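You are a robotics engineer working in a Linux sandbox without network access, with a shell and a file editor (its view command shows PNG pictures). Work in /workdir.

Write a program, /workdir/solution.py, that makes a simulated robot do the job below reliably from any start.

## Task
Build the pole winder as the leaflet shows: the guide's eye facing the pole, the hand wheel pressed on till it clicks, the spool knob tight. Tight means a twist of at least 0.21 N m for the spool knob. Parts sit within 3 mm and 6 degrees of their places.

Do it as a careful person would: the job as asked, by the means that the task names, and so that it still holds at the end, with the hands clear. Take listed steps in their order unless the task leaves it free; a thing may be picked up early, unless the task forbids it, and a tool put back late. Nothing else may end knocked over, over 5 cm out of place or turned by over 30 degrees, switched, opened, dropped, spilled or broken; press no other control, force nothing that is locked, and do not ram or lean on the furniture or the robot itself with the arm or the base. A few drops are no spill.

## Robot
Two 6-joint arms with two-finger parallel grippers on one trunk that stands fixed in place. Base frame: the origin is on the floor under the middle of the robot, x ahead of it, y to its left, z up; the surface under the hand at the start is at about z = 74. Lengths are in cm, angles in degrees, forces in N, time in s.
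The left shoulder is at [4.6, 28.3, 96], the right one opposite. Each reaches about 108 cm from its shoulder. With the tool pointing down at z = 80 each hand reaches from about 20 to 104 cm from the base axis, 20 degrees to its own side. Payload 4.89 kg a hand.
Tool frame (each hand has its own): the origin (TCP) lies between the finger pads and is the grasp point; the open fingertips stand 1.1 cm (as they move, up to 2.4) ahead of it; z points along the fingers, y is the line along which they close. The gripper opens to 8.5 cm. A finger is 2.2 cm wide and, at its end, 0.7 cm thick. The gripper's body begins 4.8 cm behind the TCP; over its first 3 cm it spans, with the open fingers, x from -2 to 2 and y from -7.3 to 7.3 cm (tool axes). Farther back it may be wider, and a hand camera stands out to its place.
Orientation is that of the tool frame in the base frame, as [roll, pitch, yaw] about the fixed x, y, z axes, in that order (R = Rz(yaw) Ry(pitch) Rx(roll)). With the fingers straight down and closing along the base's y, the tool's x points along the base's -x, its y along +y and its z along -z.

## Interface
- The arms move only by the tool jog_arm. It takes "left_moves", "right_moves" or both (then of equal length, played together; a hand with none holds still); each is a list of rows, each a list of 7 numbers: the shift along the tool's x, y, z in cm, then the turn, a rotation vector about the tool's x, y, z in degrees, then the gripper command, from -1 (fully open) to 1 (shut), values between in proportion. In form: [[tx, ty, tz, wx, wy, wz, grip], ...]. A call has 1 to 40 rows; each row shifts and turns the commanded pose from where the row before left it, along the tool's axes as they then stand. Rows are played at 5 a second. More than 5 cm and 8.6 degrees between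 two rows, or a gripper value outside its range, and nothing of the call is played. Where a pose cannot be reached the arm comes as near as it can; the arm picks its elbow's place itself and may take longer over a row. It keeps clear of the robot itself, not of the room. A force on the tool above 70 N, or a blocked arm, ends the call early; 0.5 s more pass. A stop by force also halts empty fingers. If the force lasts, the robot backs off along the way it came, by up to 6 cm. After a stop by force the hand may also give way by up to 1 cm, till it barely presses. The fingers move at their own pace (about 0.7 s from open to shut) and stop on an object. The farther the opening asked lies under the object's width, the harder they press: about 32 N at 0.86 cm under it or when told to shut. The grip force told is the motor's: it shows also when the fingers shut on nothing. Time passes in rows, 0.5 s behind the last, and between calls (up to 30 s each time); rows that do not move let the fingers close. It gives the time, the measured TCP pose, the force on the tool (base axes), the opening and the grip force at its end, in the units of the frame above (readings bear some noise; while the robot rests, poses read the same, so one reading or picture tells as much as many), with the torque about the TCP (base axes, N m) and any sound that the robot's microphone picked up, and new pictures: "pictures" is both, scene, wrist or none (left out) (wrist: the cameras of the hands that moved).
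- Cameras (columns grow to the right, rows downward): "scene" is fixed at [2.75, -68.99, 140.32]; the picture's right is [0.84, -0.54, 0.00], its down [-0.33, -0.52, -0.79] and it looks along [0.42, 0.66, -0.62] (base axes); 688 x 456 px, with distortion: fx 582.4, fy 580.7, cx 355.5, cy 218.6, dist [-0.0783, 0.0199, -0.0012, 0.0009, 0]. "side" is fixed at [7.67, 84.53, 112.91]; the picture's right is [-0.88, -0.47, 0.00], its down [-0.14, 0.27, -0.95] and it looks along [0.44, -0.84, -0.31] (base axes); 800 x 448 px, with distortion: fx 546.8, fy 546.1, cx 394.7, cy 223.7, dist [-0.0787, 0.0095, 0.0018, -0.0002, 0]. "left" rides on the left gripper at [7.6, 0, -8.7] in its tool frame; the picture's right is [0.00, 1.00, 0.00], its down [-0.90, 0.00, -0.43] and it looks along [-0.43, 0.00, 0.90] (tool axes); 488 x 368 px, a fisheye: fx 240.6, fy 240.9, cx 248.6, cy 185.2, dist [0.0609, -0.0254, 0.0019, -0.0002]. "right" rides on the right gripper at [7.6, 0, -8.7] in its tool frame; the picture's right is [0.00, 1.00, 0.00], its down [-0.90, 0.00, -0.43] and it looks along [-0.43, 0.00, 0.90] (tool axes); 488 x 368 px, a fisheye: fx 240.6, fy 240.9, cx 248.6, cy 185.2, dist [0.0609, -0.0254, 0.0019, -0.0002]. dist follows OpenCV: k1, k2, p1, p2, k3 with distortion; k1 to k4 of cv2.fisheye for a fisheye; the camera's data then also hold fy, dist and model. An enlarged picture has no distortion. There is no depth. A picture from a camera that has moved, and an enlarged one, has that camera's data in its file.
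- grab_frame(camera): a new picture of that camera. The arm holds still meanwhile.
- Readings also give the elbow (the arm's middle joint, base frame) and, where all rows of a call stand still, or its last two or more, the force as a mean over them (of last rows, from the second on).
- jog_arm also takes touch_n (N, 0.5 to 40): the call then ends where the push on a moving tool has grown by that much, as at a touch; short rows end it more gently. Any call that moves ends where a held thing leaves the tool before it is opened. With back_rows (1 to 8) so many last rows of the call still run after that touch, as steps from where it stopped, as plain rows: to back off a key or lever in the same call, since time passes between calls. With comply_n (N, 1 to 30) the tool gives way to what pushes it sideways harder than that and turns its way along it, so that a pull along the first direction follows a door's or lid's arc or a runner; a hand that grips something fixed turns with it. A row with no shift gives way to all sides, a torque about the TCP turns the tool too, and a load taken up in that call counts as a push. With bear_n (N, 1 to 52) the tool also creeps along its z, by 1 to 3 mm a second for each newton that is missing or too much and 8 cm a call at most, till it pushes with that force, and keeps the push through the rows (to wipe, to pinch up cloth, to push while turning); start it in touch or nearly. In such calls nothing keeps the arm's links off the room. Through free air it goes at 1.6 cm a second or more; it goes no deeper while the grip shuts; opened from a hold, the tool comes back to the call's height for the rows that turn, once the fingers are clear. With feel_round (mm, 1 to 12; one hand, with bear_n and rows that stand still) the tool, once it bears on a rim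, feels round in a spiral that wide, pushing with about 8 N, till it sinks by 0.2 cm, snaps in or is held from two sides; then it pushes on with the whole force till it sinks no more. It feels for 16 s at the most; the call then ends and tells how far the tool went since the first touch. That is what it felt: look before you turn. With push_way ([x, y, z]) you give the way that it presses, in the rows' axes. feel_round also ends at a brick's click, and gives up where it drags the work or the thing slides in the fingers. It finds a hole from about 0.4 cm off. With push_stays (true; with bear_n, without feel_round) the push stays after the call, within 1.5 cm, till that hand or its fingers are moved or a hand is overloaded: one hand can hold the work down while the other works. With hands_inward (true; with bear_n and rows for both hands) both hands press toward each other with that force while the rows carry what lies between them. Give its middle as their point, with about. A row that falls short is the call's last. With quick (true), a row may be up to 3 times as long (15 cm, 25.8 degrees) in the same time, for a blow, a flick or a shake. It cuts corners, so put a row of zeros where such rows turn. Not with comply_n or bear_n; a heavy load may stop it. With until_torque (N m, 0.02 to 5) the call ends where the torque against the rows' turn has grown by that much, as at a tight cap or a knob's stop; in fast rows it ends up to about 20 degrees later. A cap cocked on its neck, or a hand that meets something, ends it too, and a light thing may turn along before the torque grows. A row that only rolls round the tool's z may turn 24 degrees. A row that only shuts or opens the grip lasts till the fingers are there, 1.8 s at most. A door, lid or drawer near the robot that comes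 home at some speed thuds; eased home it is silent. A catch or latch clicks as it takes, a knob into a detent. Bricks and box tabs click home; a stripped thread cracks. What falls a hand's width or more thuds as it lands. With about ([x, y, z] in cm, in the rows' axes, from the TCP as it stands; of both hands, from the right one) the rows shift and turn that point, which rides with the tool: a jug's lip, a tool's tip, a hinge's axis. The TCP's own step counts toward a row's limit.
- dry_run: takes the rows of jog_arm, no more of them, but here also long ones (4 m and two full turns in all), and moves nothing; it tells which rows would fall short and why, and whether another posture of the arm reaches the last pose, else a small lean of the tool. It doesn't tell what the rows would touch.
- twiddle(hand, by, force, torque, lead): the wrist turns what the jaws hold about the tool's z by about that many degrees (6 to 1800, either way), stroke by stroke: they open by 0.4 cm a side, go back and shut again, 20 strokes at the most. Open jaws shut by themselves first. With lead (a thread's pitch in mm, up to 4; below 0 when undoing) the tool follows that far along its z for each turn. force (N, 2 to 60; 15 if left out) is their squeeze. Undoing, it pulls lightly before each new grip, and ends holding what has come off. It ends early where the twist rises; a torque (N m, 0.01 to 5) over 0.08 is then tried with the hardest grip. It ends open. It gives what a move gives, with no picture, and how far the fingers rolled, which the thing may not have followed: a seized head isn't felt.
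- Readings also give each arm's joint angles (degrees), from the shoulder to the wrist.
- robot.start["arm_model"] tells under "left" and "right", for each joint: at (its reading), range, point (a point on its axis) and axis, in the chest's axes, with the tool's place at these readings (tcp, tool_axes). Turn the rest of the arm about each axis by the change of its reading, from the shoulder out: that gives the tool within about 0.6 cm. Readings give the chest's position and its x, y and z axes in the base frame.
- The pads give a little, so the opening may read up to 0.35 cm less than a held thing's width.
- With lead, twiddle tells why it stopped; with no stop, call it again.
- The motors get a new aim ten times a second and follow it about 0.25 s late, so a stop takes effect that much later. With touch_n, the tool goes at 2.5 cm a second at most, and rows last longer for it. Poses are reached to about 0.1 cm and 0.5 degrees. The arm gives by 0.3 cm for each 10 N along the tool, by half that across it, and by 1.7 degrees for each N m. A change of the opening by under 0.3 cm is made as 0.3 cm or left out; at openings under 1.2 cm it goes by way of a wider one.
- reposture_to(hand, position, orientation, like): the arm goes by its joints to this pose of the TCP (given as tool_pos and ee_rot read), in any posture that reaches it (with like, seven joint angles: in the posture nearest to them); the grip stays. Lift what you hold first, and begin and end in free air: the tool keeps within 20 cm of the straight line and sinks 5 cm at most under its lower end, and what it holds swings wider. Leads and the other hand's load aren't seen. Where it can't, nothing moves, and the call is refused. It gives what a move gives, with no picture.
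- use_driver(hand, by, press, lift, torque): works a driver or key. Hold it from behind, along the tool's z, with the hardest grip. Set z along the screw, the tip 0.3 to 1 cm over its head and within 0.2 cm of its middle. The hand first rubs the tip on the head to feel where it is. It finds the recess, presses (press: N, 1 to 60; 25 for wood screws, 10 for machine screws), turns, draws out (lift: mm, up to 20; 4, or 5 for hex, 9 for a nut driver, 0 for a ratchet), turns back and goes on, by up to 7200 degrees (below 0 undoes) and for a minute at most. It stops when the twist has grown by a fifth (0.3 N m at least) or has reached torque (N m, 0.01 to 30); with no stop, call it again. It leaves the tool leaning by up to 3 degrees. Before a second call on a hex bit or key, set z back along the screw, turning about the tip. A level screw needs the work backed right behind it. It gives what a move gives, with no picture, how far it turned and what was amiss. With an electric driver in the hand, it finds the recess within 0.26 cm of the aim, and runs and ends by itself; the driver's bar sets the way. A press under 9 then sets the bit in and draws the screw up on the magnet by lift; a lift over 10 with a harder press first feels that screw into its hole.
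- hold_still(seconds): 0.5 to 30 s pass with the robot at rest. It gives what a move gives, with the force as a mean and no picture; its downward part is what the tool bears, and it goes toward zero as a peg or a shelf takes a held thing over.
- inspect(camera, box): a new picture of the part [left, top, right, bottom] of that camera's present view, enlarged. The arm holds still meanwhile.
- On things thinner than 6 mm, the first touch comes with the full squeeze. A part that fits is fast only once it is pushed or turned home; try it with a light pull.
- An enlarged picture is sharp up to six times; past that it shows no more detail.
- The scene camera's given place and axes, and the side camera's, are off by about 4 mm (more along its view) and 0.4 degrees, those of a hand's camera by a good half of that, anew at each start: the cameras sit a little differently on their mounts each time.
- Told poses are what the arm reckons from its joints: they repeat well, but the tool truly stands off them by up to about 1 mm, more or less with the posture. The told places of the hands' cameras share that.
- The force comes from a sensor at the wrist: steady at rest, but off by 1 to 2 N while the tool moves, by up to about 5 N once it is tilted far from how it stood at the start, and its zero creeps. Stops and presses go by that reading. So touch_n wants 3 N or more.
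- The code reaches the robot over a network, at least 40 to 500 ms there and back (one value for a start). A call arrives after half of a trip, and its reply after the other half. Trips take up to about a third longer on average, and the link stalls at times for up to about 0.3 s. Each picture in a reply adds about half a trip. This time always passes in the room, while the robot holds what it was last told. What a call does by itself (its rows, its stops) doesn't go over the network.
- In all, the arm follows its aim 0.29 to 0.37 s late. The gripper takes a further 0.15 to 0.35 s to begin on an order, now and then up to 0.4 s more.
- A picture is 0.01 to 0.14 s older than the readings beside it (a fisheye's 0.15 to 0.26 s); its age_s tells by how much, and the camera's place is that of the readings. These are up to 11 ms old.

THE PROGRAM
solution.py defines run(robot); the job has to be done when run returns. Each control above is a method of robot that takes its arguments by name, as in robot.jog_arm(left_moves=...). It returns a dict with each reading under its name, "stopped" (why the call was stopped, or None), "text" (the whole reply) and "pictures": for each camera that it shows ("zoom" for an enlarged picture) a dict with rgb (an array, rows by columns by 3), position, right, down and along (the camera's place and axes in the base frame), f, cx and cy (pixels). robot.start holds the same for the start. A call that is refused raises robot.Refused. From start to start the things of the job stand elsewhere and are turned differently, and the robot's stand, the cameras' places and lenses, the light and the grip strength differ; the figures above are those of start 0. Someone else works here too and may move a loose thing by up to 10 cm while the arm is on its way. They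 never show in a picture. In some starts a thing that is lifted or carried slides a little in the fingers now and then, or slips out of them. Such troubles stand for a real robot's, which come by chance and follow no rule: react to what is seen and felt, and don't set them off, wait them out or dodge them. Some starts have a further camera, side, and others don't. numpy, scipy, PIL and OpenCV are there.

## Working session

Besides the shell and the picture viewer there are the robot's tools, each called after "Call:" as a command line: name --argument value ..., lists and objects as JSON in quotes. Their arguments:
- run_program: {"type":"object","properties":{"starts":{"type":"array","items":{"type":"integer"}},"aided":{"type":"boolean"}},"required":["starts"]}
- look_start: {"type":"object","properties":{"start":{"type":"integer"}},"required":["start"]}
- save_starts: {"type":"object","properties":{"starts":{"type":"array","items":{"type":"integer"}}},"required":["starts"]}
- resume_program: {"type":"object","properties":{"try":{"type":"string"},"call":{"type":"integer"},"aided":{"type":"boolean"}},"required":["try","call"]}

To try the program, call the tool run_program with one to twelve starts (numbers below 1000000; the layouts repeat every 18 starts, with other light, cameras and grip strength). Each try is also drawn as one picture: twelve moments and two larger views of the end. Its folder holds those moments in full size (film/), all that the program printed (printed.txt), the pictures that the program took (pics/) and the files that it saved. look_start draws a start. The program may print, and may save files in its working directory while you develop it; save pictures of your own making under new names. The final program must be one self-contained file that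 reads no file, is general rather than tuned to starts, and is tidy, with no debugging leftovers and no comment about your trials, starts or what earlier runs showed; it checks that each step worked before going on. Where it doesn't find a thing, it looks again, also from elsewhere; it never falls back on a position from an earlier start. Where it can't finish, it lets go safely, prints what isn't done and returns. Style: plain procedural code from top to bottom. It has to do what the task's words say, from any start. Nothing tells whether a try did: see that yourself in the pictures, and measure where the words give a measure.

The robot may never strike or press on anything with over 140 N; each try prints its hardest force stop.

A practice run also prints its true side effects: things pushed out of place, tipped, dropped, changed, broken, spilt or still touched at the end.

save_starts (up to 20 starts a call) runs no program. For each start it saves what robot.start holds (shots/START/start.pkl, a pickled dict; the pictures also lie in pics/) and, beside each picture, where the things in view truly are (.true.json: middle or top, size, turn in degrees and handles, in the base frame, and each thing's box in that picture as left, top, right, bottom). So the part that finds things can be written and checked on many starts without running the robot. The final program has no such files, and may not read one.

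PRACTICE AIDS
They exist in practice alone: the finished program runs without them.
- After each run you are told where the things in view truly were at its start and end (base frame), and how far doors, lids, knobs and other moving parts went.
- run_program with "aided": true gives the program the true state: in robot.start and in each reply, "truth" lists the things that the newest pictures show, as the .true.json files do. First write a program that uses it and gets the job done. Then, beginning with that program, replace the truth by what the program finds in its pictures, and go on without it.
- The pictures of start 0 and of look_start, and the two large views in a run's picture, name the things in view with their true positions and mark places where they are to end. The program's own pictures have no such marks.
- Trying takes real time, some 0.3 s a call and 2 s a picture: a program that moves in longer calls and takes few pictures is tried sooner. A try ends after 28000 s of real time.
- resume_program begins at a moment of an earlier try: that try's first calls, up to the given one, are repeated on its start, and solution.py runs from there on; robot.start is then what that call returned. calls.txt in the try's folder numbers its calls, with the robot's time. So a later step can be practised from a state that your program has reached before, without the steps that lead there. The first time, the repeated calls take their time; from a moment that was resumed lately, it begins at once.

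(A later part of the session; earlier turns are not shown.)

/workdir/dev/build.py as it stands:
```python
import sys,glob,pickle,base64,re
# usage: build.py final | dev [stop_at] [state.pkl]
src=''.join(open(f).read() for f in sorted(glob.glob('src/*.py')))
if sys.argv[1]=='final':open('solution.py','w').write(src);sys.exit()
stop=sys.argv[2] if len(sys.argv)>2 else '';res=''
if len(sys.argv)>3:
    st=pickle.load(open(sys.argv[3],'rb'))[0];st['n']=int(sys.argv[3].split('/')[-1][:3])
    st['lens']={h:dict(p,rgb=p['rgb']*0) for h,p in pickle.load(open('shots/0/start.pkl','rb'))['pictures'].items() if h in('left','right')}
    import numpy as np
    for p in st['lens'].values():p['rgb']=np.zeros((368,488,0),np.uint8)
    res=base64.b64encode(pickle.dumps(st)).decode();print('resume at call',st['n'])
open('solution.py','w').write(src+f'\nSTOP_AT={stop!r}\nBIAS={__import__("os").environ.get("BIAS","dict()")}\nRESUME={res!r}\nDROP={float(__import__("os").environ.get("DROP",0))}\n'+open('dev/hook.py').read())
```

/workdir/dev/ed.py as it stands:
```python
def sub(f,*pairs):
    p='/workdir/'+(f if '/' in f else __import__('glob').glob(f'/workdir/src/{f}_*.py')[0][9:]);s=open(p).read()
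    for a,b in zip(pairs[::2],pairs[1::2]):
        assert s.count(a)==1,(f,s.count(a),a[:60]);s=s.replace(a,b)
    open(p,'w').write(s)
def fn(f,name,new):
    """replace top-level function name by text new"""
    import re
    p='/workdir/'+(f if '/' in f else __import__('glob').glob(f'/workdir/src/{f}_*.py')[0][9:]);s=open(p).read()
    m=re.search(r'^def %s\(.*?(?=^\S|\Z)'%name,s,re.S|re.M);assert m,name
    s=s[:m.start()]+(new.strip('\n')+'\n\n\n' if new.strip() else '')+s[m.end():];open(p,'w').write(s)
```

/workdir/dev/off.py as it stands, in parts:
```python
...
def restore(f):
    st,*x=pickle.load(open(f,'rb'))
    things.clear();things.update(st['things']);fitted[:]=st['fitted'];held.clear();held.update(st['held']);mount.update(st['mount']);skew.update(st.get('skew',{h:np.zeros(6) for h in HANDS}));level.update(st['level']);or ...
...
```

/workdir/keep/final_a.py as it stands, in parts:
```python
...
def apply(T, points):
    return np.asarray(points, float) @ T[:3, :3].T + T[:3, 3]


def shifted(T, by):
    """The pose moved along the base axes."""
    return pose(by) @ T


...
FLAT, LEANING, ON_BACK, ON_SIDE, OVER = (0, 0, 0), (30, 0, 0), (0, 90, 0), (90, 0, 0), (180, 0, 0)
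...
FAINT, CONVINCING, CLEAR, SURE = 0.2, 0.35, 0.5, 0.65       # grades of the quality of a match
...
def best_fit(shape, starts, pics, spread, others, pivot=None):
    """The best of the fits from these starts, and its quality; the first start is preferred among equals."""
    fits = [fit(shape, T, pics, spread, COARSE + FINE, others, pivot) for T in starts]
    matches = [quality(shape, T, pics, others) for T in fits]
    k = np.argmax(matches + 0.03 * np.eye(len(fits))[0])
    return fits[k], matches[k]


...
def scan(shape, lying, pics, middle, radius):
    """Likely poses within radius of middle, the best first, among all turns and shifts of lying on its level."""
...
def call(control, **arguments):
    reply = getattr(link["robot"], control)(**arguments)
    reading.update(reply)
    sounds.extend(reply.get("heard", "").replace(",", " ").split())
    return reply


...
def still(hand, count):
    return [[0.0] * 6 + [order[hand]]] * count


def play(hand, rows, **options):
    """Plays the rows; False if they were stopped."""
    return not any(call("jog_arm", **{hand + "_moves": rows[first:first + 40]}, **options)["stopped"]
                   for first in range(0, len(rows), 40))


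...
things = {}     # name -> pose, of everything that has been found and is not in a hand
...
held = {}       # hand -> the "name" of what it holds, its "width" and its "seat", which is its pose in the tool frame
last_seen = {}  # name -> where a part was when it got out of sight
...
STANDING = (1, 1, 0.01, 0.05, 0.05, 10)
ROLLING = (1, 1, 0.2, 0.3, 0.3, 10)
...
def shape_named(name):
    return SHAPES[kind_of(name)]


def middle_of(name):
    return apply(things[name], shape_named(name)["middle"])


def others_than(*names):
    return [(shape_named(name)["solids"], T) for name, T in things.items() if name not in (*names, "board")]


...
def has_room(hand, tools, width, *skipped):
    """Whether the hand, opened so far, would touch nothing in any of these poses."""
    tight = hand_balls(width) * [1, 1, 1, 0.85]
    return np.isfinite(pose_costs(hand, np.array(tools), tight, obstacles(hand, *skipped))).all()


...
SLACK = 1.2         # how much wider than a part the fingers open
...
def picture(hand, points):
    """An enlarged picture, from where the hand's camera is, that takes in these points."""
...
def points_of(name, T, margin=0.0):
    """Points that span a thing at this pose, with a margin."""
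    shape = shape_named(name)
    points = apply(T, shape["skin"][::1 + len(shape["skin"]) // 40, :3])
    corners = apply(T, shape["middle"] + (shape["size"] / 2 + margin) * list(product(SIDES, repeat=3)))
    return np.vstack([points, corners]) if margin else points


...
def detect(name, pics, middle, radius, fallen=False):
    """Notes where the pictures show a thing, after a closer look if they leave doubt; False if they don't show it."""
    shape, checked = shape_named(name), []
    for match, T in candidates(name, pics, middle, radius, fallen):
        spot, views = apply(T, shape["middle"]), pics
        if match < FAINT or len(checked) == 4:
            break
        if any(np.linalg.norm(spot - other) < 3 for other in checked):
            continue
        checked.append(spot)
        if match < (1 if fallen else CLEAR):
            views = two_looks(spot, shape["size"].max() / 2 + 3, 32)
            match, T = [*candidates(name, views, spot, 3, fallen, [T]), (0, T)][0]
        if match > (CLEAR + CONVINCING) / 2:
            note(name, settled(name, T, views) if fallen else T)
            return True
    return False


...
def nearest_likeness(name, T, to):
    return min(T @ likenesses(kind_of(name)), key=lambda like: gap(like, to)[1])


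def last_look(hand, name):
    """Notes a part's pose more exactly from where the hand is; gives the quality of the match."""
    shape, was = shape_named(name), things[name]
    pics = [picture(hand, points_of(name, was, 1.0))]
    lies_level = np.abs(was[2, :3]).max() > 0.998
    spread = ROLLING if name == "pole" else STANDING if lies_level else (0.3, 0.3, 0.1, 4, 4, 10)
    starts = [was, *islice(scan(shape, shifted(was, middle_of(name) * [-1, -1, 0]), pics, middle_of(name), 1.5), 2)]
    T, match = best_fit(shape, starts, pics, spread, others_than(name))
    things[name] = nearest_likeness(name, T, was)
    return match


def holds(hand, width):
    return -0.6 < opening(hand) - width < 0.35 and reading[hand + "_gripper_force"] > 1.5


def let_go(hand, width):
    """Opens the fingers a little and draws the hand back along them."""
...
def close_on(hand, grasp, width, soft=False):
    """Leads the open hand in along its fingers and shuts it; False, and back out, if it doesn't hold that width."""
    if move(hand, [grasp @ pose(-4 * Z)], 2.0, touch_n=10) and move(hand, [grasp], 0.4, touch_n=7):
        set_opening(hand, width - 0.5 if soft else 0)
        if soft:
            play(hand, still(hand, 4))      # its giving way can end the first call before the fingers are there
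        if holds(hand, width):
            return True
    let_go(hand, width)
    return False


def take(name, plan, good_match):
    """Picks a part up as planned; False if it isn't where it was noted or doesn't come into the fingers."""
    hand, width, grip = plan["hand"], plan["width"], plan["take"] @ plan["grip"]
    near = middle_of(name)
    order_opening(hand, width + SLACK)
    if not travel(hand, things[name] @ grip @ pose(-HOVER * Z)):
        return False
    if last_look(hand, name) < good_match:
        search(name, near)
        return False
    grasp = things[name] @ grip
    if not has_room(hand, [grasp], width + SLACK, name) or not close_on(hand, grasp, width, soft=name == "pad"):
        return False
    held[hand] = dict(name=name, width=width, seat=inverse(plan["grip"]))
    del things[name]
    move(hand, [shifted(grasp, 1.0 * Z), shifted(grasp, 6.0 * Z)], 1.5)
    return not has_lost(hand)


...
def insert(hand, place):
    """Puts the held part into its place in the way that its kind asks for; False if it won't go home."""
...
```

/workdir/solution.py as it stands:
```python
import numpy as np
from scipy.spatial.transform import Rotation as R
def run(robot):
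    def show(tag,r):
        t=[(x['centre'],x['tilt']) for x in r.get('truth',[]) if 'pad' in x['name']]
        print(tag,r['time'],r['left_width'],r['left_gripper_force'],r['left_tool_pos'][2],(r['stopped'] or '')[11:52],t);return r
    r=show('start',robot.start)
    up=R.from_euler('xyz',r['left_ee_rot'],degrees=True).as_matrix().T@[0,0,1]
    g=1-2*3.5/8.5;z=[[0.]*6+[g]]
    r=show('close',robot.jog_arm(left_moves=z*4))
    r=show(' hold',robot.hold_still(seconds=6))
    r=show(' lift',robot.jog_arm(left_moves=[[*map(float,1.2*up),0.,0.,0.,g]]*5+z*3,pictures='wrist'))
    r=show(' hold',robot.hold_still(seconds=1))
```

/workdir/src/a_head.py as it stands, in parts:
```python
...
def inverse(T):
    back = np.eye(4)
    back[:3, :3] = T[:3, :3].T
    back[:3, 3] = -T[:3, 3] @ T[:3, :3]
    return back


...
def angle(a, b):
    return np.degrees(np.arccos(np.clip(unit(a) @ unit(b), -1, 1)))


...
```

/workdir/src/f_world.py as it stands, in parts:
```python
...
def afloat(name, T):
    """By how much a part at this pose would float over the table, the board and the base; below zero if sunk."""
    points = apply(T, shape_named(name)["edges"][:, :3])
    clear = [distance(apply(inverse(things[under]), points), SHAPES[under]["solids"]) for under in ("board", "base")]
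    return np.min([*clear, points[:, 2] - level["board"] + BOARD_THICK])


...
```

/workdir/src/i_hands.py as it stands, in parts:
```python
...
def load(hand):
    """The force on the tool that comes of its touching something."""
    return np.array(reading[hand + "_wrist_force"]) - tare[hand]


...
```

```bash
cd /workdir && python - <<'EOF'
import sys;sys.path.insert(0,'dev')
from ed import *
fn('i','last_look','''
def last_look(hand, name):
    """Notes a part's pose more exactly from where the hand is; gives the quality of the match.
    One picture tells little of how a part leans, so that is kept nearly as it was."""
    shape, was, middle = shape_named(name), things[name], middle_of(name)
    pics = [picture(hand, points_of(name, was, 1.0))]
    starts = [was, *islice(scan(shape, shifted(was, middle * [-1, -1, 0]), pics, middle, 1.5), 2)]
    spread = ROLLING if name == "pole" else STANDING
    if name != "pole" and np.abs(was[2, :3]).max() < 0.998:
        starts, spread = [shifted(was, apply(T, shape["middle"]) - middle) for T in starts], (0.3, 0.3, 0.1, 1, 1, 2)
    T, match = best_fit(shape, starts, pics, spread, others_than(name))
    things[name] = nearest_likeness(name, T, was)
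    return match
''')
sub('i','''            play(hand, still(hand, 4))      # its giving way can end the first call before the fingers are there
''','''            call("hold_still", seconds=6)       # felt takes a while to give way, and the grip force wavers till then
''','''reading[hand + "_gripper_force"] > 1.5


def let_go''','''reading[hand + "_gripper_force"] > 1


def let_go''')
sub('j','''reading[hand + "_gripper_force"] > 1.5''','''reading[hand + "_gripper_force"] > 1''')
EOF
python dev/build.py final && python dev/lint.py; diff keep/final_a.py solution.py; cp solution.py keep/final_b.py; md5sum solution.py
grep -h 'NOT holding\|close_on' runs/0{24,26,27,30}_start*/log.txt | awk '{print $(NF)}' | sort -n | uniq -c | head -20
```

```text
unused top ['run']
dup []
long [] 1902
[]
1358,1359c1358,1360
<     """Notes a part's pose more exactly from where the hand is; gives the quality of the match."""
<     shape, was = shape_named(name), things[name]
---
>     """Notes a part's pose more exactly from where the hand is; gives the quality of the match.
>     One picture tells little of how a part leans, so that is kept nearly as it was."""
>     shape, was, middle = shape_named(name), things[name], middle_of(name)
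1361,1363c1362,1365
<     lies_level = np.abs(was[2, :3]).max() > 0.998
<     spread = ROLLING if name == "pole" else STANDING if lies_level else (0.3, 0.3, 0.1, 4, 4, 10)
<     starts = [was, *islice(scan(shape, shifted(was, middle_of(name) * [-1, -1, 0]), pics, middle_of(name), 1.5), 2)]
---
>     starts = [was, *islice(scan(shape, shifted(was, middle * [-1, -1, 0]), pics, middle, 1.5), 2)]
>     spread = ROLLING if name == "pole" else STANDING
>     if name != "pole" and np.abs(was[2, :3]).max() < 0.998:
>         starts, spread = [shifted(was, apply(T, shape["middle"]) - middle) for T in starts], (0.3, 0.3, 0.1, 1, 1, 2)
1370c1372
<     return -0.6 < opening(hand) - width < 0.35 and reading[hand + "_gripper_force"] > 1.5
---
>     return -0.6 < opening(hand) - width < 0.35 and reading[hand + "_gripper_force"] > 1
1385c1387
<             play(hand, still(hand, 4))      # its giving way can end the first call before the fingers are there
---
>             call("hold_still", seconds=6)       # felt takes a while to give way, and the grip force wavers till then
1883c1885
<         if reading[hand + "_gripper_force"] > 1.5:
---
>         if reading[hand + "_gripper_force"] > 1:
aa701131bbc993c8d032c4582f269845  solution.py
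     14 0.0
      7 0.1
      1 0.7
      2 1.1
      4 1.3
      1 1.8
      1 1.9
      1 2.5
      3 5.0
      1 15.2
      1 15.8
      1 16.1
      1 20.9
      1 21.3
      1 21.8
      1 22.0
      1 22.2
      1 22.3
      1 22.4
      1 23.2
```

```bash
cd /workdir && export OMP_NUM_THREADS=1 && cat > /tmp/t2.py <<'EOF'
exec(open('dev/off.py').read())
from collections import Counter
c=Counter()
for run in sorted(glob.glob('runs/02[0-7]_start*')+glob.glob('runs/030_start*')+glob.glob('runs/019_start*')):
    fs=sorted(glob.glob(run+'/dbg/*_stepupright1.pkl'))
    if not fs:continue
    try:restore(fs[0])
    except Exception as e:print(run,e);continue
    for name in ('pad','knob'):
        if name in things:
            t=angle(things[name][:3,2],Z);c[name,int(min(t,20)//2*2)]+=1
            if 3<t<17:print(run,name,round(t,1),apply(inverse(things['board']),middle_of(name)))
print(sorted(c.items()))
EOF
python /tmp/t2.py
```

```text
runs/020_start68 knob 14.1 [-40.62  -1.29   0.15]
runs/022_start104 knob 15.3 [-40.64  -1.26   0.11]
runs/030_start176 knob 14.9 [-40.68  -1.     0.07]
[(('knob', 0), 54), (('knob', 14), 3), (('knob', 18), 1), (('knob', 20), 11), (('pad', 0), 42), (('pad', 2), 1), (('pad', 18), 6), (('pad', 20), 19)]
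```

```bash
cd /workdir && for s in 020_start68 022_start104 030_start176 026_start158 024_start140; do echo "== $s"; grep 'cand knob' runs/$s/log.txt | cut -c1-120; awk '/PLAN knob/{p=1} p; /DONE knob|FAILED knob/{p=0}' runs/$s/log.txt | grep 'PLAN\|last_look\|sight\|SLIP\|NOT\|DONE\|FAILED\|SEARCH\|found' | cut -c1-130 | head -12; done; python - <<'EOF'
import json,glob
for f in glob.glob('/workdir/shots/14/**/*scene.true.json',recursive=True)[:1]:
    t=json.load(open(f)); t=t if isinstance(t,list) else t.get('things',t)
    for x in t:
        if any(k in x['name'] for k in('knob','board','spool','pole')):print(x)
EOF
```

```text
== 020_start68
 38   108 cand knob q 0.87/0.00 [53.8 51.7 75.1] r 52 tilt 14  2s
291   900 PLAN knob ('left', 'w', 3.14, 'cost 4.5', 'tilt 1', 'SPARE') 7s
293   912   last_look q 0.82 [-0.1  -0.01  0.05  1.1   0.37 -1.03]
302   938   sight q 0.88 3 slip [-0.25 -0.03 -0.4  15.02] w 3.18
311   965 PLAN knob ('left', 'w', 3.14, 'cost 1.9', 'tilt 0', '') 2s
313   972   last_look q 0.86 [-0.03  0.03 -0.   -0.    0.01  0.03]
322   994   sight q 0.84 3 slip [ 0.07 -0.01 -0.13  0.23] w 3.18
330  1255    NOT holding 0.0 28.3
339  1277 DONE knob [0.21 0.06 0.42]
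== 022_start104
 39    90 cand knob q 0.85/0.02 [53.6 51.7 75. ] r 52 tilt 15  3s
424  1157 PLAN knob None 2s
424  1157 FAILED knob [-9.95 35.85 15.05]
== 030_start176
 47   139 cand knob q 0.79/0.00 [53.7 51.8 74.9] r 52 tilt 15  6s
323   973 cand knob q 0.82/0.13 [53.7 51.4 75.7] r 20 tilt 2 fallen 8s
327   990 cand knob q 0.90/0.02 [53.7 51.4 75.8] r 3 tilt 1 fallen 4s
319   958 PLAN knob None 4s
319   958 PLAN knob None 3s
319   958 SEARCH knob [53.7 51.8 74.9]
327   990   found [53.7 51.4 75.8] z axis [-0.01  0.02  1.  ] true
328   997 PLAN knob ('left', 'w', 3.14, 'cost 1.9', 'tilt 1', '') 5s
330  1005   last_look q 0.82 [-0.02 -0.   -0.   -0.08  0.13 -7.1 ]
341  1031   sight q 0.90 2 slip [-0.05 -0.02  0.15  0.5 ] w 3.08
351  1214 DONE knob [-0.05  0.04  0.3 ]
== 026_start158
 43   159 cand knob q 0.82/-0.07 [53.7 51.3 75.8] r 52 tilt 0  5s
344  1144 PLAN knob ('left', 'w', 3.14, 'cost 1.9', 'tilt 0', '') 5s
346  1154   last_look q 0.85 [ 0.03 -0.02 -0.   -0.    0.01  0.07]
357  1182   sight q 0.88 2 slip [-0.05 -0.06  0.09 -0.09] w 3.15
367  1369 DONE knob [0.01 0.04 0.57]
== 024_start140
 39    98 cand knob q 0.81/0.05 [53.7 51.3 75.8] r 52 tilt 0  5s
311   992 PLAN knob ('left', 'w', 3.14, 'cost 1.9', 'tilt 0', '') 5s
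313  1001   last_look q 0.88 [-0.01  0.03 -0.   -0.    0.    0.12]
324  1029   sight q 0.88 2 slip [-0.    0.05 -0.06 -0.45] w 3.16
334  1212 DONE knob [-0.02  0.03  0.61]
{'name': 'wrapped pole', 'centre': [65.8, 37.3, 77.9], 'size': [5.0, 5.0, 28.5], 'yaw': 0.0, 'tilt': 90, 'foot_top_z': [75.1, 80.7], 'box': [193, 219, 272, 306]}
{'name': 'twine spool', 'centre': [56.1, 42.7, 77.6], 'size': [4.4, 4.4, 5.5], 'yaw': -94.0, 'tilt': 0, 'foot_top_z': [74.9, 80.4], 'box': [245, 276, 269, 309]}
{'name': 'spool knob', 'centre': [53.7, 51.3, 75.7], 'size': [3.2, 3.2, 1.7], 'yaw': -113.0, 'tilt': 0, 'foot_top_z': [74.9, 76.6], 'box': [236, 323, 252, 337]}
{'name': 'winder board', 'centre': [55.0, 11.0, 74.4], 'size': [86.0, 30.0, 0.9], 'yaw': -90.0, 'tilt': 0, 'foot_top_z': [74.0, 74.9], 'box': [178, 111, 453, 374]}
{'name': 'pole rest', 'centre': [65.5, 38.0, 75.7], 'size': [15.0, 6.4, 1.7], 'yaw': -90.0, 'tilt': 0, 'foot_top_z': [74.9, 76.6], 'box': [219, 249, 266, 299]}
```

```bash
cd /workdir && export OMP_NUM_THREADS=1 && cat > /tmp/t2.py <<'EOF'
exec(open('dev/off.py').read())
from collections import defaultdict
c=defaultdict(list)
for run in sorted(glob.glob('runs/02[0-7]_start*')+glob.glob('runs/030_start*')+glob.glob('runs/019_start*')):
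    fs=sorted(glob.glob(run+'/dbg/*_stepupright1.pkl'))
    if not fs:continue
    restore(fs[0])
    for name in PARTS:
        if name in things and name!='pole':
            t=angle(things[name][:3,2],Z);a=afloat(name,things[name])
            if t>3 or abs(a)>.15:c[name].append((round(float(a),2),int(t),int(run.split('start')[1])%18))
for k,v in c.items():print(k,sorted(v))
EOF
python /tmp/t2.py
```

```text
knob [(-0.45, 14, 14), (-0.45, 28, 3), (-0.44, 14, 14), (-0.43, 15, 14), (-0.23, 46, 9), (-0.22, 45, 9), (-0.2, 19, 9), (-0.16, 45, 9), (-0.15, 35, 16), (-0.13, 45, 9), (-0.1, 36, 16), (-0.09, 36, 16), (-0.09, 36, 16), (-0.08, 44, 9), (-0.04, 35, 16)]
pad [(-0.25, 18, 1), (-0.23, 2, 3), (-0.2, 20, 1), (-0.15, 28, 16), (-0.14, 22, 14), (-0.14, 28, 16), (-0.14, 28, 16), (-0.13, 28, 16), (-0.12, 18, 5), (-0.12, 19, 5), (-0.11, 22, 14), (-0.11, 23, 14), (-0.11, 25, 9), (-0.11, 25, 9), (-0.11, 26, 13), (-0.1, 26, 9), (-0.09, 18, 1), (-0.09, 18, 1), (-0.09, 18, 5), (-0.09, 26, 13), (-0.08, 25, 9), (-0.08, 26, 9), (-0.07, 22, 14), (-0.04, 22, 14), (-0.04, 26, 9), (-0.03, 26, 13)]
```

```bash
cd /workdir && python - <<'EOF'
import sys;sys.path.insert(0,'dev')
from ed import *
sub('f','''def others_than(*names):''','''def leans(T):
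    """Whether none of a thing's axes stands upright."""
    return np.abs(T[2, :3]).max() < 0.998


def others_than(*names):''')
sub('i','''name != "pole" and np.abs(was[2, :3]).max() < 0.998:''','''name != "pole" and leans(was):''')
sub('h','''        if match < (1 if fallen else CLEAR):''','''        if fallen or leans(T) or match < CLEAR:''')
EOF
python dev/build.py final && python dev/lint.py; diff keep/final_a.py solution.py; cp solution.py keep/final_b.py; md5sum solution.py; python -c "import ast;ast.parse(open('/workdir/solution.py').read())"; grep -n '\bleans\b' solution.py
```

```text
unused top ['run']
dup []
long [] 1907
[]
714a715,719
> def leans(T):
>     """Whether none of a thing's axes stands upright."""
>     return np.abs(T[2, :3]).max() < 0.998
> 
> 
1232c1237
<         if match < (1 if fallen else CLEAR):
---
>         if fallen or leans(T) or match < CLEAR:
1358,1359c1363,1365
<     """Notes a part's pose more exactly from where the hand is; gives the quality of the match."""
<     shape, was = shape_named(name), things[name]
---
>     """Notes a part's pose more exactly from where the hand is; gives the quality of the match.
>     One picture tells little of how a part leans, so that is kept nearly as it was."""
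>     shape, was, middle = shape_named(name), things[name], middle_of(name)
1361,1363c1367,1370
<     lies_level = np.abs(was[2, :3]).max() > 0.998
<     spread = ROLLING if name == "pole" else STANDING if lies_level else (0.3, 0.3, 0.1, 4, 4, 10)
<     starts = [was, *islice(scan(shape, shifted(was, middle_of(name) * [-1, -1, 0]), pics, middle_of(name), 1.5), 2)]
---
>     starts = [was, *islice(scan(shape, shifted(was, middle * [-1, -1, 0]), pics, middle, 1.5), 2)]
>     spread = ROLLING if name == "pole" else STANDING
>     if name != "pole" and leans(was):
>         starts, spread = [shifted(was, apply(T, shape["middle"]) - middle) for T in starts], (0.3, 0.3, 0.1, 1, 1, 2)
1370c1377
<     return -0.6 < opening(hand) - width < 0.35 and reading[hand + "_gripper_force"] > 1.5
---
>     return -0.6 < opening(hand) - width < 0.35 and reading[hand + "_gripper_force"] > 1
1385c1392
<             play(hand, still(hand, 4))      # its giving way can end the first call before the fingers are there
---
>             call("hold_still", seconds=6)       # felt takes a while to give way, and the grip force wavers till then
1883c1890
<         if reading[hand + "_gripper_force"] > 1.5:
---
>         if reading[hand + "_gripper_force"] > 1:
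19c4c310d85694237222911e158719d4  solution.py
715:def leans(T):
1237:        if fallen or leans(T) or match < CLEAR:
1364:    One picture tells little of how a part leans, so that is kept nearly as it was."""
1369:    if name != "pole" and leans(was):
```

```bash
cd /workdir && python dev/build.py dev "upright 1"
```

```text
(no output)
```

Call:
run_program --starts '[176,171,178,181,175,68]' --aided true

```text
start 176: the program ran to its end; ended at 217 s after 61 calls; force stops 0; side effects: none; picture: runs/038_start176/film.png
truly, at the start (base frame, cm): winder base middle [52.5, 11.0, 79.8], turned -90.0 degrees; drip pan middle [66.5, 7.5, 75.9], turned -90.0 degrees; upright middle [61.9, -10.8, 80.3], turned 60.0 degrees; bearing middle [53.3, -8.4, 76.0], turned 6.0 degrees; keeper middle [46.9, -12.7, 75.6], turned 56.0 degrees; upright middle [54.2, -25.1, 80.3], turned -149.0 degrees; bearing middle [60.4, -19.7, 76.0], turned -146.0 degrees; keeper middle [66.9, -23.8, 75.6], turned -27.0 degrees; wrapped pole middle [65.8, 37.3, 77.9], turned 0.0 degrees; felt brake pad middle [39.4, 18.2, 75.2], turned 120.0 degrees; twine spool middle [56.1, 42.7, 77.6], turned -94.0 degrees; twine guide middle [53.5, 33.5, 79.3], turned -90.0 degrees; hand wheel middle [47.1, -22.6, 76.3], turned 77.0 degrees; spool knob middle [53.7, 51.3, 75.7], turned -113.0 degrees; winder board middle [55.0, 11.0, 74.4], turned -90.0 degrees; winder leaflet middle [84.0, 17.2, 87.3], turned -86.0 degrees
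truly, at the end (base frame, cm): winder base middle [52.5, 11.0, 79.8], turned -90.0 degrees; drip pan middle [66.5, 7.5, 75.9], turned -90.0 degrees; upright middle [61.9, -10.8, 80.3], turned 60.0 degrees; bearing middle [53.3, -8.4, 76.0], turned 6.0 degrees; keeper middle [46.9, -12.7, 75.6], turned 56.0 degrees; upright middle [54.2, -25.1, 80.3], turned -149.0 degrees; bearing middle [60.4, -19.7, 76.0], turned -146.0 degrees; keeper middle [66.9, -23.8, 75.6], turned -27.0 degrees; wrapped pole middle [65.8, 37.3, 77.9], turned 0.0 degrees; felt brake pad middle [39.4, 18.2, 75.2], turned 120.0 degrees; twine spool middle [56.1, 42.7, 77.6], turned -94.0 degrees; twine guide middle [53.5, 33.5, 79.3], turned -90.0 degrees; hand wheel middle [47.1, -22.6, 76.3], turned 77.0 degrees; spool knob middle [53.7, 51.3, 75.7], turned -113.0 degrees; pole rest middle [65.5, 38.0, 75.7], turned -90.0 degrees
Not done: upright 1, upright 2, pan, bearing 1, bearing 2, pole, keeper 1, keeper 2, wheel, pad, spool, knob, guide

start 171: the program ran to its end; ended at 200 s after 57 calls; force stops 0; side effects: none; picture: runs/038_start171/film.png
truly, at the start (base frame, cm): winder base middle [42.5, 1.0, 79.8], turned -90.0 degrees; drip pan middle [56.5, -2.5, 75.9], turned -90.0 degrees; upright middle [54.1, -16.3, 80.3], turned -156.0 degrees; bearing middle [51.9, -22.7, 76.0], turned -106.0 degrees; keeper middle [36.5, -20.0, 75.6], turned -90.0 degrees; upright middle [47.4, -33.5, 80.3], turned -147.0 degrees; bearing middle [35.5, -24.7, 76.0], turned 172.0 degrees; keeper middle [40.7, -28.2, 75.6], turned 5.0 degrees; wrapped pole middle [55.8, 27.3, 77.9], turned 0.0 degrees; felt brake pad middle [29.6, 18.0, 75.3], turned 166.0 degrees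; twine spool middle [35.7, 34.3, 77.6], turned -173.0 degrees; twine guide middle [43.5, 23.5, 79.3], turned -90.0 degrees; hand wheel middle [39.7, -36.1, 76.3], turned -5.0 degrees; spool knob middle [29.1, 37.1, 75.2], turned -20.0 degrees; winder board middle [45.0, 1.0, 74.4], turned -90.0 degrees; winder leaflet middle [77.8, -4.2, 87.3], turned -94.0 degrees
truly, at the end (base frame, cm): winder base middle [42.5, 1.0, 79.8], turned -90.0 degrees; drip pan middle [56.5, -2.5, 75.9], turned -90.0 degrees; upright middle [54.1, -16.3, 80.3], turned -156.0 degrees; bearing middle [51.9, -22.7, 76.0], turned -106.0 degrees; keeper middle [36.5, -20.0, 75.6], turned -90.0 degrees; upright middle [47.4, -33.5, 80.3], turned -147.0 degrees; bearing middle [35.5, -24.7, 76.0], turned 172.0 degrees; keeper middle [40.7, -28.2, 75.6], turned 5.0 degrees; wrapped pole middle [55.8, 27.3, 77.9], turned 0.0 degrees; felt brake pad middle [29.6, 18.0, 75.3], turned 166.0 degrees; twine spool middle [35.7, 34.3, 77.6], turned -173.0 degrees; twine guide middle [43.5, 23.5, 79.3], turned -90.0 degrees; hand wheel middle [39.7, -36.1, 76.3], turned -5.0 degrees; spool knob middle [29.1, 37.1, 75.2], turned -20.0 degrees; pole rest middle [55.5, 28.0, 75.7], turned -90.0 degrees
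Not done: upright 1, upright 2, pan, bearing 1, bearing 2, pole, keeper 1, keeper 2, wheel, pad, spool, knob, guide

start 178: the program ran to its end; ended at 210 s after 62 calls; force stops 0; side effects: none; picture: runs/038_start178/film.png
truly, at the start (base frame, cm): winder base middle [38.2, 15.0, 79.8], turned 88.0 degrees; drip pan middle [51.4, 6.3, 75.9], turned -92.0 degrees; upright middle [38.1, -12.0, 80.3], turned -160.0 degrees; bearing middle [44.5, -9.0, 76.0], turned -24.0 degrees; keeper middle [30.9, -10.6, 75.6], turned -92.0 degrees; upright middle [49.2, -30.5, 80.3], turned -2.0 degrees; bearing middle [51.5, -15.9, 76.0], turned 73.0 degrees; keeper middle [35.6, -21.3, 75.6], turned 25.0 degrees; wrapped pole middle [51.6, 36.0, 77.9], turned -2.0 degrees; felt brake pad middle [25.1, 19.6, 75.3], turned -78.0 degrees; twine spool middle [37.5, 50.0, 77.6], turned 164.0 degrees; twine guide middle [39.2, 32.6, 79.3], turned -92.0 degrees; hand wheel middle [32.1, -30.6, 76.3], turned -93.0 degrees; spool knob middle [24.7, 36.8, 75.2], turned 19.0 degrees; winder leaflet middle [71.2, 21.1, 87.3], turned -98.0 degrees; winder board middle [40.0, 10.1, 74.4], turned -92.0 degrees
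truly, at the end (base frame, cm): winder base middle [38.2, 15.0, 79.8], turned 88.0 degrees; drip pan middle [51.4, 6.3, 75.9], turned -92.0 degrees; upright middle [38.1, -12.0, 80.3], turned -160.0 degrees; bearing middle [44.5, -9.0, 76.0], turned -24.0 degrees; keeper middle [30.9, -10.6, 75.6], turned -92.0 degrees; upright middle [49.2, -30.5, 80.3], turned -2.0 degrees; bearing middle [51.5, -15.9, 76.0], turned 73.0 degrees; keeper middle [35.6, -21.3, 75.6], turned 25.0 degrees; wrapped pole middle [51.6, 36.0, 77.9], turned -2.0 degrees; felt brake pad middle [25.1, 19.6, 75.3], turned -78.0 degrees; twine spool middle [37.5, 50.0, 77.6], turned 164.0 degrees; twine guide middle [39.2, 32.6, 79.3], turned -92.0 degrees; hand wheel middle [32.1, -30.6, 76.3], turned -93.0 degrees; spool knob middle [24.7, 36.8, 75.2], turned 19.0 degrees; pole rest middle [51.3, 36.8, 75.7], turned -92.0 degrees
Not done: upright 1, upright 2, pan, bearing 1, bearing 2, pole, keeper 1, keeper 2, wheel, pad, spool, knob, guide

start 181: the program ran to its end; ended at 181 s after 48 calls; force stops 0; side effects: none; picture: runs/038_start181/film.png
truly, at the start (base frame, cm): winder base middle [72.5, 6.0, 79.8], turned -90.0 degrees; drip pan middle [86.5, 2.5, 75.9], turned -90.0 degrees; upright middle [83.0, -14.7, 80.3], turned -88.0 degrees; bearing middle [77.0, -15.0, 76.0], turned -90.0 degrees; keeper middle [71.0, -12.7, 75.6], turned 99.0 degrees; upright middle [75.1, -22.2, 80.3], turned 56.0 degrees; bearing middle [75.7, -31.8, 76.0], turned 125.0 degrees; keeper middle [66.5, -22.5, 75.6], turned -90.0 degrees; wrapped pole middle [85.8, 32.3, 77.9], turned 0.0 degrees; felt brake pad middle [58.9, 34.8, 75.1], turned 36.0 degrees;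 twine spool middle [75.7, 40.7, 77.6], turned -73.0 degrees; twine guide middle [73.5, 28.5, 79.3], turned -90.0 degrees; hand wheel middle [65.4, -35.6, 76.3], turned 92.0 degrees; spool knob middle [63.8, 41.4, 75.7], turned 97.0 degrees; winder board middle [75.0, 6.0, 74.4], turned -90.0 degrees; pole rest middle [85.5, 33.0, 75.7], turned -90.0 degrees
truly, at the end (base frame, cm): winder base middle [72.5, 6.0, 79.8], turned -90.0 degrees; drip pan middle [86.5, 2.5, 75.9], turned -90.0 degrees; upright middle [83.0, -14.7, 80.3], turned -88.0 degrees; bearing middle [77.0, -15.0, 76.0], turned -90.0 degrees; keeper middle [71.0, -12.7, 75.6], turned 99.0 degrees; upright middle [75.1, -22.2, 80.3], turned 56.0 degrees; bearing middle [75.7, -31.8, 76.0], turned 125.0 degrees; keeper middle [66.5, -22.5, 75.6], turned -90.0 degrees; wrapped pole middle [85.8, 32.3, 77.9], turned 0.0 degrees; felt brake pad middle [58.9, 34.8, 75.1], turned 36.0 degrees; twine spool middle [75.7, 40.7, 77.6], turned -73.0 degrees; twine guide middle [73.5, 28.5, 79.3], turned -90.0 degrees; hand wheel middle [65.4, -35.6, 76.3], turned 92.0 degrees; spool knob middle [63.8, 41.4, 75.7], turned 97.0 degrees
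Not done: upright 1, upright 2, pan, bearing 1, bearing 2, pole, keeper 1, keeper 2, wheel, pad, spool, knob, guide

start 175: the program ran to its end; ended at 205 s after 53 calls; force stops 0; side effects: none; picture: runs/038_start175/film.png
truly, at the start (base frame, cm): winder base middle [52.0, 1.7, 79.8], turned -89.0 degrees; drip pan middle [67.0, -8.0, 75.9], turned 105.0 degrees; upright middle [61.5, -22.1, 80.3], turned -8.0 degrees; bearing middle [56.7, -19.2, 76.0], turned -89.0 degrees; keeper middle [46.2, -19.3, 75.6], turned -89.0 degrees; upright middle [61.4, -32.1, 80.3], turned 137.0 degrees; bearing middle [61.6, -38.5, 76.0], turned -113.0 degrees; keeper middle [49.0, -29.1, 75.6], turned -127.0 degrees; wrapped pole middle [65.1, 28.1, 77.9], turned 1.0 degrees; felt brake pad middle [39.0, 18.9, 75.3], turned -137.0 degrees; twine spool middle [55.1, 31.2, 77.6], turned 116.0 degrees; twine guide middle [52.8, 24.2, 79.3], turned -89.0 degrees; hand wheel middle [45.0, -37.7, 76.3], turned 164.0 degrees; spool knob middle [44.0, 39.7, 75.7], turned -14.0 degrees; winder board middle [54.5, 1.7, 74.4], turned -89.0 degrees; pole rest middle [64.7, 28.8, 75.7], turned -89.0 degrees
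truly, at the end (base frame, cm): winder base middle [52.0, 1.7, 79.8], turned -89.0 degrees; drip pan middle [67.0, -8.0, 75.9], turned 105.0 degrees; upright middle [61.5, -22.1, 80.3], turned -8.0 degrees; bearing middle [56.7, -19.2, 76.0], turned -89.0 degrees; keeper middle [46.2, -19.3, 75.6], turned -89.0 degrees; upright middle [61.4, -32.1, 80.3], turned 137.0 degrees; bearing middle [61.6, -38.5, 76.0], turned -113.0 degrees; keeper middle [49.0, -29.1, 75.6], turned -127.0 degrees; wrapped pole middle [65.1, 28.1, 77.9], turned 1.0 degrees; felt brake pad middle [39.0, 18.9, 75.3], turned -137.0 degrees; twine spool middle [55.1, 31.2, 77.6], turned 116.0 degrees; twine guide middle [52.8, 24.2, 79.3], turned -89.0 degrees; hand wheel middle [45.0, -37.7, 76.3], turned 164.0 degrees; spool knob middle [44.0, 39.7, 75.7], turned -14.0 degrees
Not done: upright 1, upright 2, pan, bearing 1, bearing 2, pole, keeper 1, keeper 2, wheel, pad, spool, knob, guide

start 68: the program ran to its end; ended at 210 s after 53 calls; force stops 0; side effects: none; picture: runs/038_start68/film.png
truly, at the start (base frame, cm): winder base middle [52.5, 11.0, 79.8], turned -90.0 degrees; drip pan middle [66.5, 7.5, 75.9], turned -90.0 degrees; upright middle [61.9, -10.8, 80.3], turned 60.0 degrees; bearing middle [53.3, -8.4, 76.0], turned 6.0 degrees; keeper middle [46.9, -12.7, 75.6], turned 56.0 degrees; upright middle [54.2, -25.1, 80.3], turned -149.0 degrees; bearing middle [60.4, -19.7, 76.0], turned -146.0 degrees; keeper middle [66.9, -23.8, 75.6], turned -27.0 degrees; wrapped pole middle [65.8, 37.3, 77.9], turned 0.0 degrees; felt brake pad middle [39.4, 18.2, 75.2], turned 120.0 degrees; twine spool middle [56.1, 42.7, 77.6], turned -94.0 degrees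; twine guide middle [53.5, 33.5, 79.3], turned -90.0 degrees; hand wheel middle [47.1, -22.6, 76.3], turned 77.0 degrees; spool knob middle [53.7, 51.3, 75.7], turned -113.0 degrees; winder board middle [55.0, 11.0, 74.4], turned -90.0 degrees; pole rest middle [65.5, 38.0, 75.7], turned -90.0 degrees
truly, at the end (base frame, cm): winder base middle [52.5, 11.0, 79.8], turned -90.0 degrees; drip pan middle [66.5, 7.5, 75.9], turned -90.0 degrees; upright middle [61.9, -10.8, 80.3], turned 60.0 degrees; bearing middle [53.3, -8.4, 76.0], turned 6.0 degrees; keeper middle [46.9, -12.7, 75.6], turned 56.0 degrees; upright middle [54.2, -25.1, 80.3], turned -149.0 degrees; bearing middle [60.4, -19.7, 76.0], turned -146.0 degrees; keeper middle [66.9, -23.8, 75.6], turned -27.0 degrees; wrapped pole middle [65.8, 37.3, 77.9], turned 0.0 degrees; felt brake pad middle [39.4, 18.2, 75.2], turned 120.0 degrees; twine spool middle [56.1, 42.7, 77.6], turned -94.0 degrees; twine guide middle [53.5, 33.5, 79.3], turned -90.0 degrees; hand wheel middle [47.1, -22.6, 76.3], turned 77.0 degrees; spool knob middle [53.7, 51.3, 75.7], turned -113.0 degrees; pole rest middle [65.5, 38.0, 75.7], turned -90.0 degrees
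Not done: upright 1, upright 2, pan, bearing 1, bearing 2, pole, keeper 1, keeper 2, wheel, pad, spool, knob, guide
```

```bash
cd /workdir && cp keep/final_b.py solution.py && export OMP_NUM_THREADS=1 && cat > /tmp/t2.py <<'EOF'
exec(open('dev/off.py').read())
for run in sorted(glob.glob('runs/038_start*')):
    restore(sorted(glob.glob(run+'/dbg/*_stepupright1.pkl'))[0]);out=-things['board'][:3,1];s=run[5:]
    for name in ('pad','knob'):
        z=things[name][:3,2];s+=' | %s %s tilt %4.1f dir %6.1f afloat %.2f'%(name,middle_of(name),angle(z,Z),np.degrees(np.arctan2(np.cross(out,z)[2],out@z)),afloat(name,things[name]))
    print(s,len(things))
EOF
python /tmp/t2.py; grep -h 'cand pad\|cand knob' runs/038_start*/log.txt
```

```text
038_start171 | pad [29.67 18.01 75.25] tilt 25.0 dir    1.6 afloat -0.07 | knob [29.16 37.08 75.21] tilt 45.8 dir    0.5 afloat -0.11 16
038_start175 | pad [38.99 19.   75.29] tilt 25.9 dir    0.3 afloat -0.07 | knob [44.   39.85 75.81] tilt  0.0 dir   23.1 afloat 0.04 16
038_start176 | pad [39.44 18.27 75.17] tilt 21.7 dir    2.4 afloat -0.10 | knob [53.67 51.37 75.77] tilt  0.0 dir  -63.1 afloat 0.05 16
038_start178 | pad [25.02 19.52 75.37] tilt 28.0 dir    0.9 afloat -0.07 | knob [24.65 36.69 75.19] tilt 34.4 dir    2.8 afloat -0.10 16
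038_start181 | pad [58.85 34.64 75.43] tilt  0.0 dir   18.9 afloat -0.02 | knob [63.71 41.28 75.8 ] tilt  0.0 dir   -0.7 afloat -0.02 16
038_start68 | pad [39.41 18.16 75.23] tilt 21.9 dir    2.8 afloat -0.05 | knob [53.74 51.24 75.83] tilt  0.0 dir  144.9 afloat -0.01 16
 47   134 cand pad q 0.76/0.06 [29.6 18.  75.2] r 52 tilt 26  6s
 52   176 cand pad q 0.89/0.00 [29.7 18.  75.2] r 3 tilt 25  1s
 52   176 cand knob q 0.37/0.00 [28.6 37.1 75.3] r 52 tilt 42  5s
 56   189 cand knob q 0.87/0.00 [29.2 37.1 75.2] r 3 tilt 46  0s
 47   148 cand pad q 0.78/0.04 [39.  19.  75.3] r 52 tilt 26  6s
 52   189 cand pad q 0.90/-0.06 [39.  19.  75.3] r 3 tilt 26  0s
 52   189 cand knob q 0.70/0.00 [44.  39.8 75.8] r 52 tilt 0  4s
 51   166 cand pad q 0.83/0.08 [39.4 18.3 75.2] r 52 tilt 23  7s
 56   187 cand pad q 0.92/0.07 [39.4 18.3 75.2] r 3 tilt 22  1s
 56   187 cand knob q 0.76/0.00 [53.7 51.7 75.2] r 52 tilt 14  4s
 60   203 cand knob q 0.88/0.00 [53.7 51.4 75.8] r 3 tilt 0  1s
 52   141 cand pad q 0.78/0.00 [25.  19.5 75.3] r 52 tilt 29  7s
 57   182 cand pad q 0.85/0.05 [25.  19.5 75.4] r 3 tilt 28  1s
 57   182 cand knob q 0.74/0.08 [24.6 36.7 75.2] r 52 tilt 35  5s
 61   196 cand knob q 0.88/0.00 [24.7 36.7 75.2] r 3 tilt 34  0s
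 47   146 cand pad q 0.51/0.09 [58.8 34.6 75.4] r 52 tilt 0  6s
 47   146 cand knob q 0.64/0.00 [63.7 41.3 75.8] r 52 tilt 0  4s
 47   149 cand pad q 0.83/-0.00 [39.4 18.2 75.2] r 52 tilt 23  7s
 52   193 cand pad q 0.90/0.09 [39.4 18.2 75.2] r 3 tilt 22  1s
 52   193 cand knob q 0.73/0.00 [53.7 51.2 75.8] r 52 tilt 0  4s
```

```bash
cd /workdir && python - <<'EOF'
import sys;sys.path.insert(0,'dev')
from ed import *
fn('f','leans','')
sub('i','''name != "pole" and leans(was):''','''name != "pole" and np.abs(was[2, :3]).max() < 0.998:''',
'''    if not has_room(hand, [grasp], width + SLACK, name) or not close_on(hand, grasp, width, soft=name == "pad"):
        return False
    held[hand] = dict(name=name, width=width, seat=inverse(plan["grip"]))
    del things[name]
''','''    if not has_room(hand, [grasp], width + SLACK, name):
        return False
    del things[name]
    if not close_on(hand, grasp, width, soft=name == "pad"):
        last_seen[name] = near
        return False
    held[hand] = dict(name=name, width=width, seat=inverse(plan["grip"]))
''')
sub('h','''        if fallen or leans(T) or match < CLEAR:''','''        if fallen or LEANING in shape["usual"] or match < CLEAR:''',
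'''    """Notes where the pictures show a thing, after a closer look if they leave doubt; False if they don't show it."""''',
'''    """Notes where the pictures show a thing, after a closer look if they leave doubt or if it may be leaning;
    False if they don't show it."""''')
EOF
python dev/build.py final && python dev/lint.py; diff keep/final_a.py solution.py; cp solution.py keep/final_b.py; md5sum solution.py; grep -n 'last_seen' solution.py
```

```text
unused top ['run']
dup []
long [] 1906
[]
1223c1223,1224
<     """Notes where the pictures show a thing, after a closer look if they leave doubt; False if they don't show it."""
---
>     """Notes where the pictures show a thing, after a closer look if they leave doubt or if it may be leaning;
>     False if they don't show it."""
1232c1233
<         if match < (1 if fallen else CLEAR):
---
>         if fallen or LEANING in shape["usual"] or match < CLEAR:
1358,1359c1359,1361
<     """Notes a part's pose more exactly from where the hand is; gives the quality of the match."""
<     shape, was = shape_named(name), things[name]
---
>     """Notes a part's pose more exactly from where the hand is; gives the quality of the match.
>     One picture tells little of how a part leans, so that is kept nearly as it was."""
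>     shape, was, middle = shape_named(name), things[name], middle_of(name)
1361,1363c1363,1366
<     lies_level = np.abs(was[2, :3]).max() > 0.998
<     spread = ROLLING if name == "pole" else STANDING if lies_level else (0.3, 0.3, 0.1, 4, 4, 10)
<     starts = [was, *islice(scan(shape, shifted(was, middle_of(name) * [-1, -1, 0]), pics, middle_of(name), 1.5), 2)]
---
>     starts = [was, *islice(scan(shape, shifted(was, middle * [-1, -1, 0]), pics, middle, 1.5), 2)]
>     spread = ROLLING if name == "pole" else STANDING
>     if name != "pole" and np.abs(was[2, :3]).max() < 0.998:
>         starts, spread = [shifted(was, apply(T, shape["middle"]) - middle) for T in starts], (0.3, 0.3, 0.1, 1, 1, 2)
1370c1373
<     return -0.6 < opening(hand) - width < 0.35 and reading[hand + "_gripper_force"] > 1.5
---
>     return -0.6 < opening(hand) - width < 0.35 and reading[hand + "_gripper_force"] > 1
1385c1388
<             play(hand, still(hand, 4))      # its giving way can end the first call before the fingers are there
---
>             call("hold_still", seconds=6)       # felt takes a while to give way, and the grip force wavers till then
1403c1406
<     if not has_room(hand, [grasp], width + SLACK, name) or not close_on(hand, grasp, width, soft=name == "pad"):
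---
>     if not has_room(hand, [grasp], width + SLACK, name):
1405d1407
<     held[hand] = dict(name=name, width=width, seat=inverse(plan["grip"]))
1406a1409,1412
>     if not close_on(hand, grasp, width, soft=name == "pad"):
>         last_seen[name] = near
>         return False
>     held[hand] = dict(name=name, width=width, seat=inverse(plan["grip"]))
1883c1889
<         if reading[hand + "_gripper_force"] > 1.5:
---
>         if reading[hand + "_gripper_force"] > 1:
9f5cb28a3648c11d5ed9b52031f37f92  solution.py
688:last_seen = {}  # name -> where a part was when it got out of sight
798:    is_unlikely, over = name not in last_seen and T[2, 2] < 0.5, afloat(name, T)
1336:        last_seen[part] = middle_of(part)
1342:            detect(part, pics, last_seen[part], 12, fallen=True)
1410:        last_seen[name] = near
1435:    last_seen[held[hand]["name"]] = np.array([*in_hand(hand)[:2, 3], level["board"]])
1738:            last_seen[name] = aim(place)[:3, 3]
1774:    last_seen[name] = in_hand(hand)[:3, 3]
1802:    near = last_seen.get(name, middle_of("base"))
1828:    last_seen[name] = middle_of(name)
```

```bash
cd /workdir && cmp solution.py keep/final_b.py && rm -rf keep/src_ctx6 && cp -r src keep/src_ctx6; df -h /workdir | tail -1
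```

```text
/dev/vda        252G   12G   71G  14% /
```

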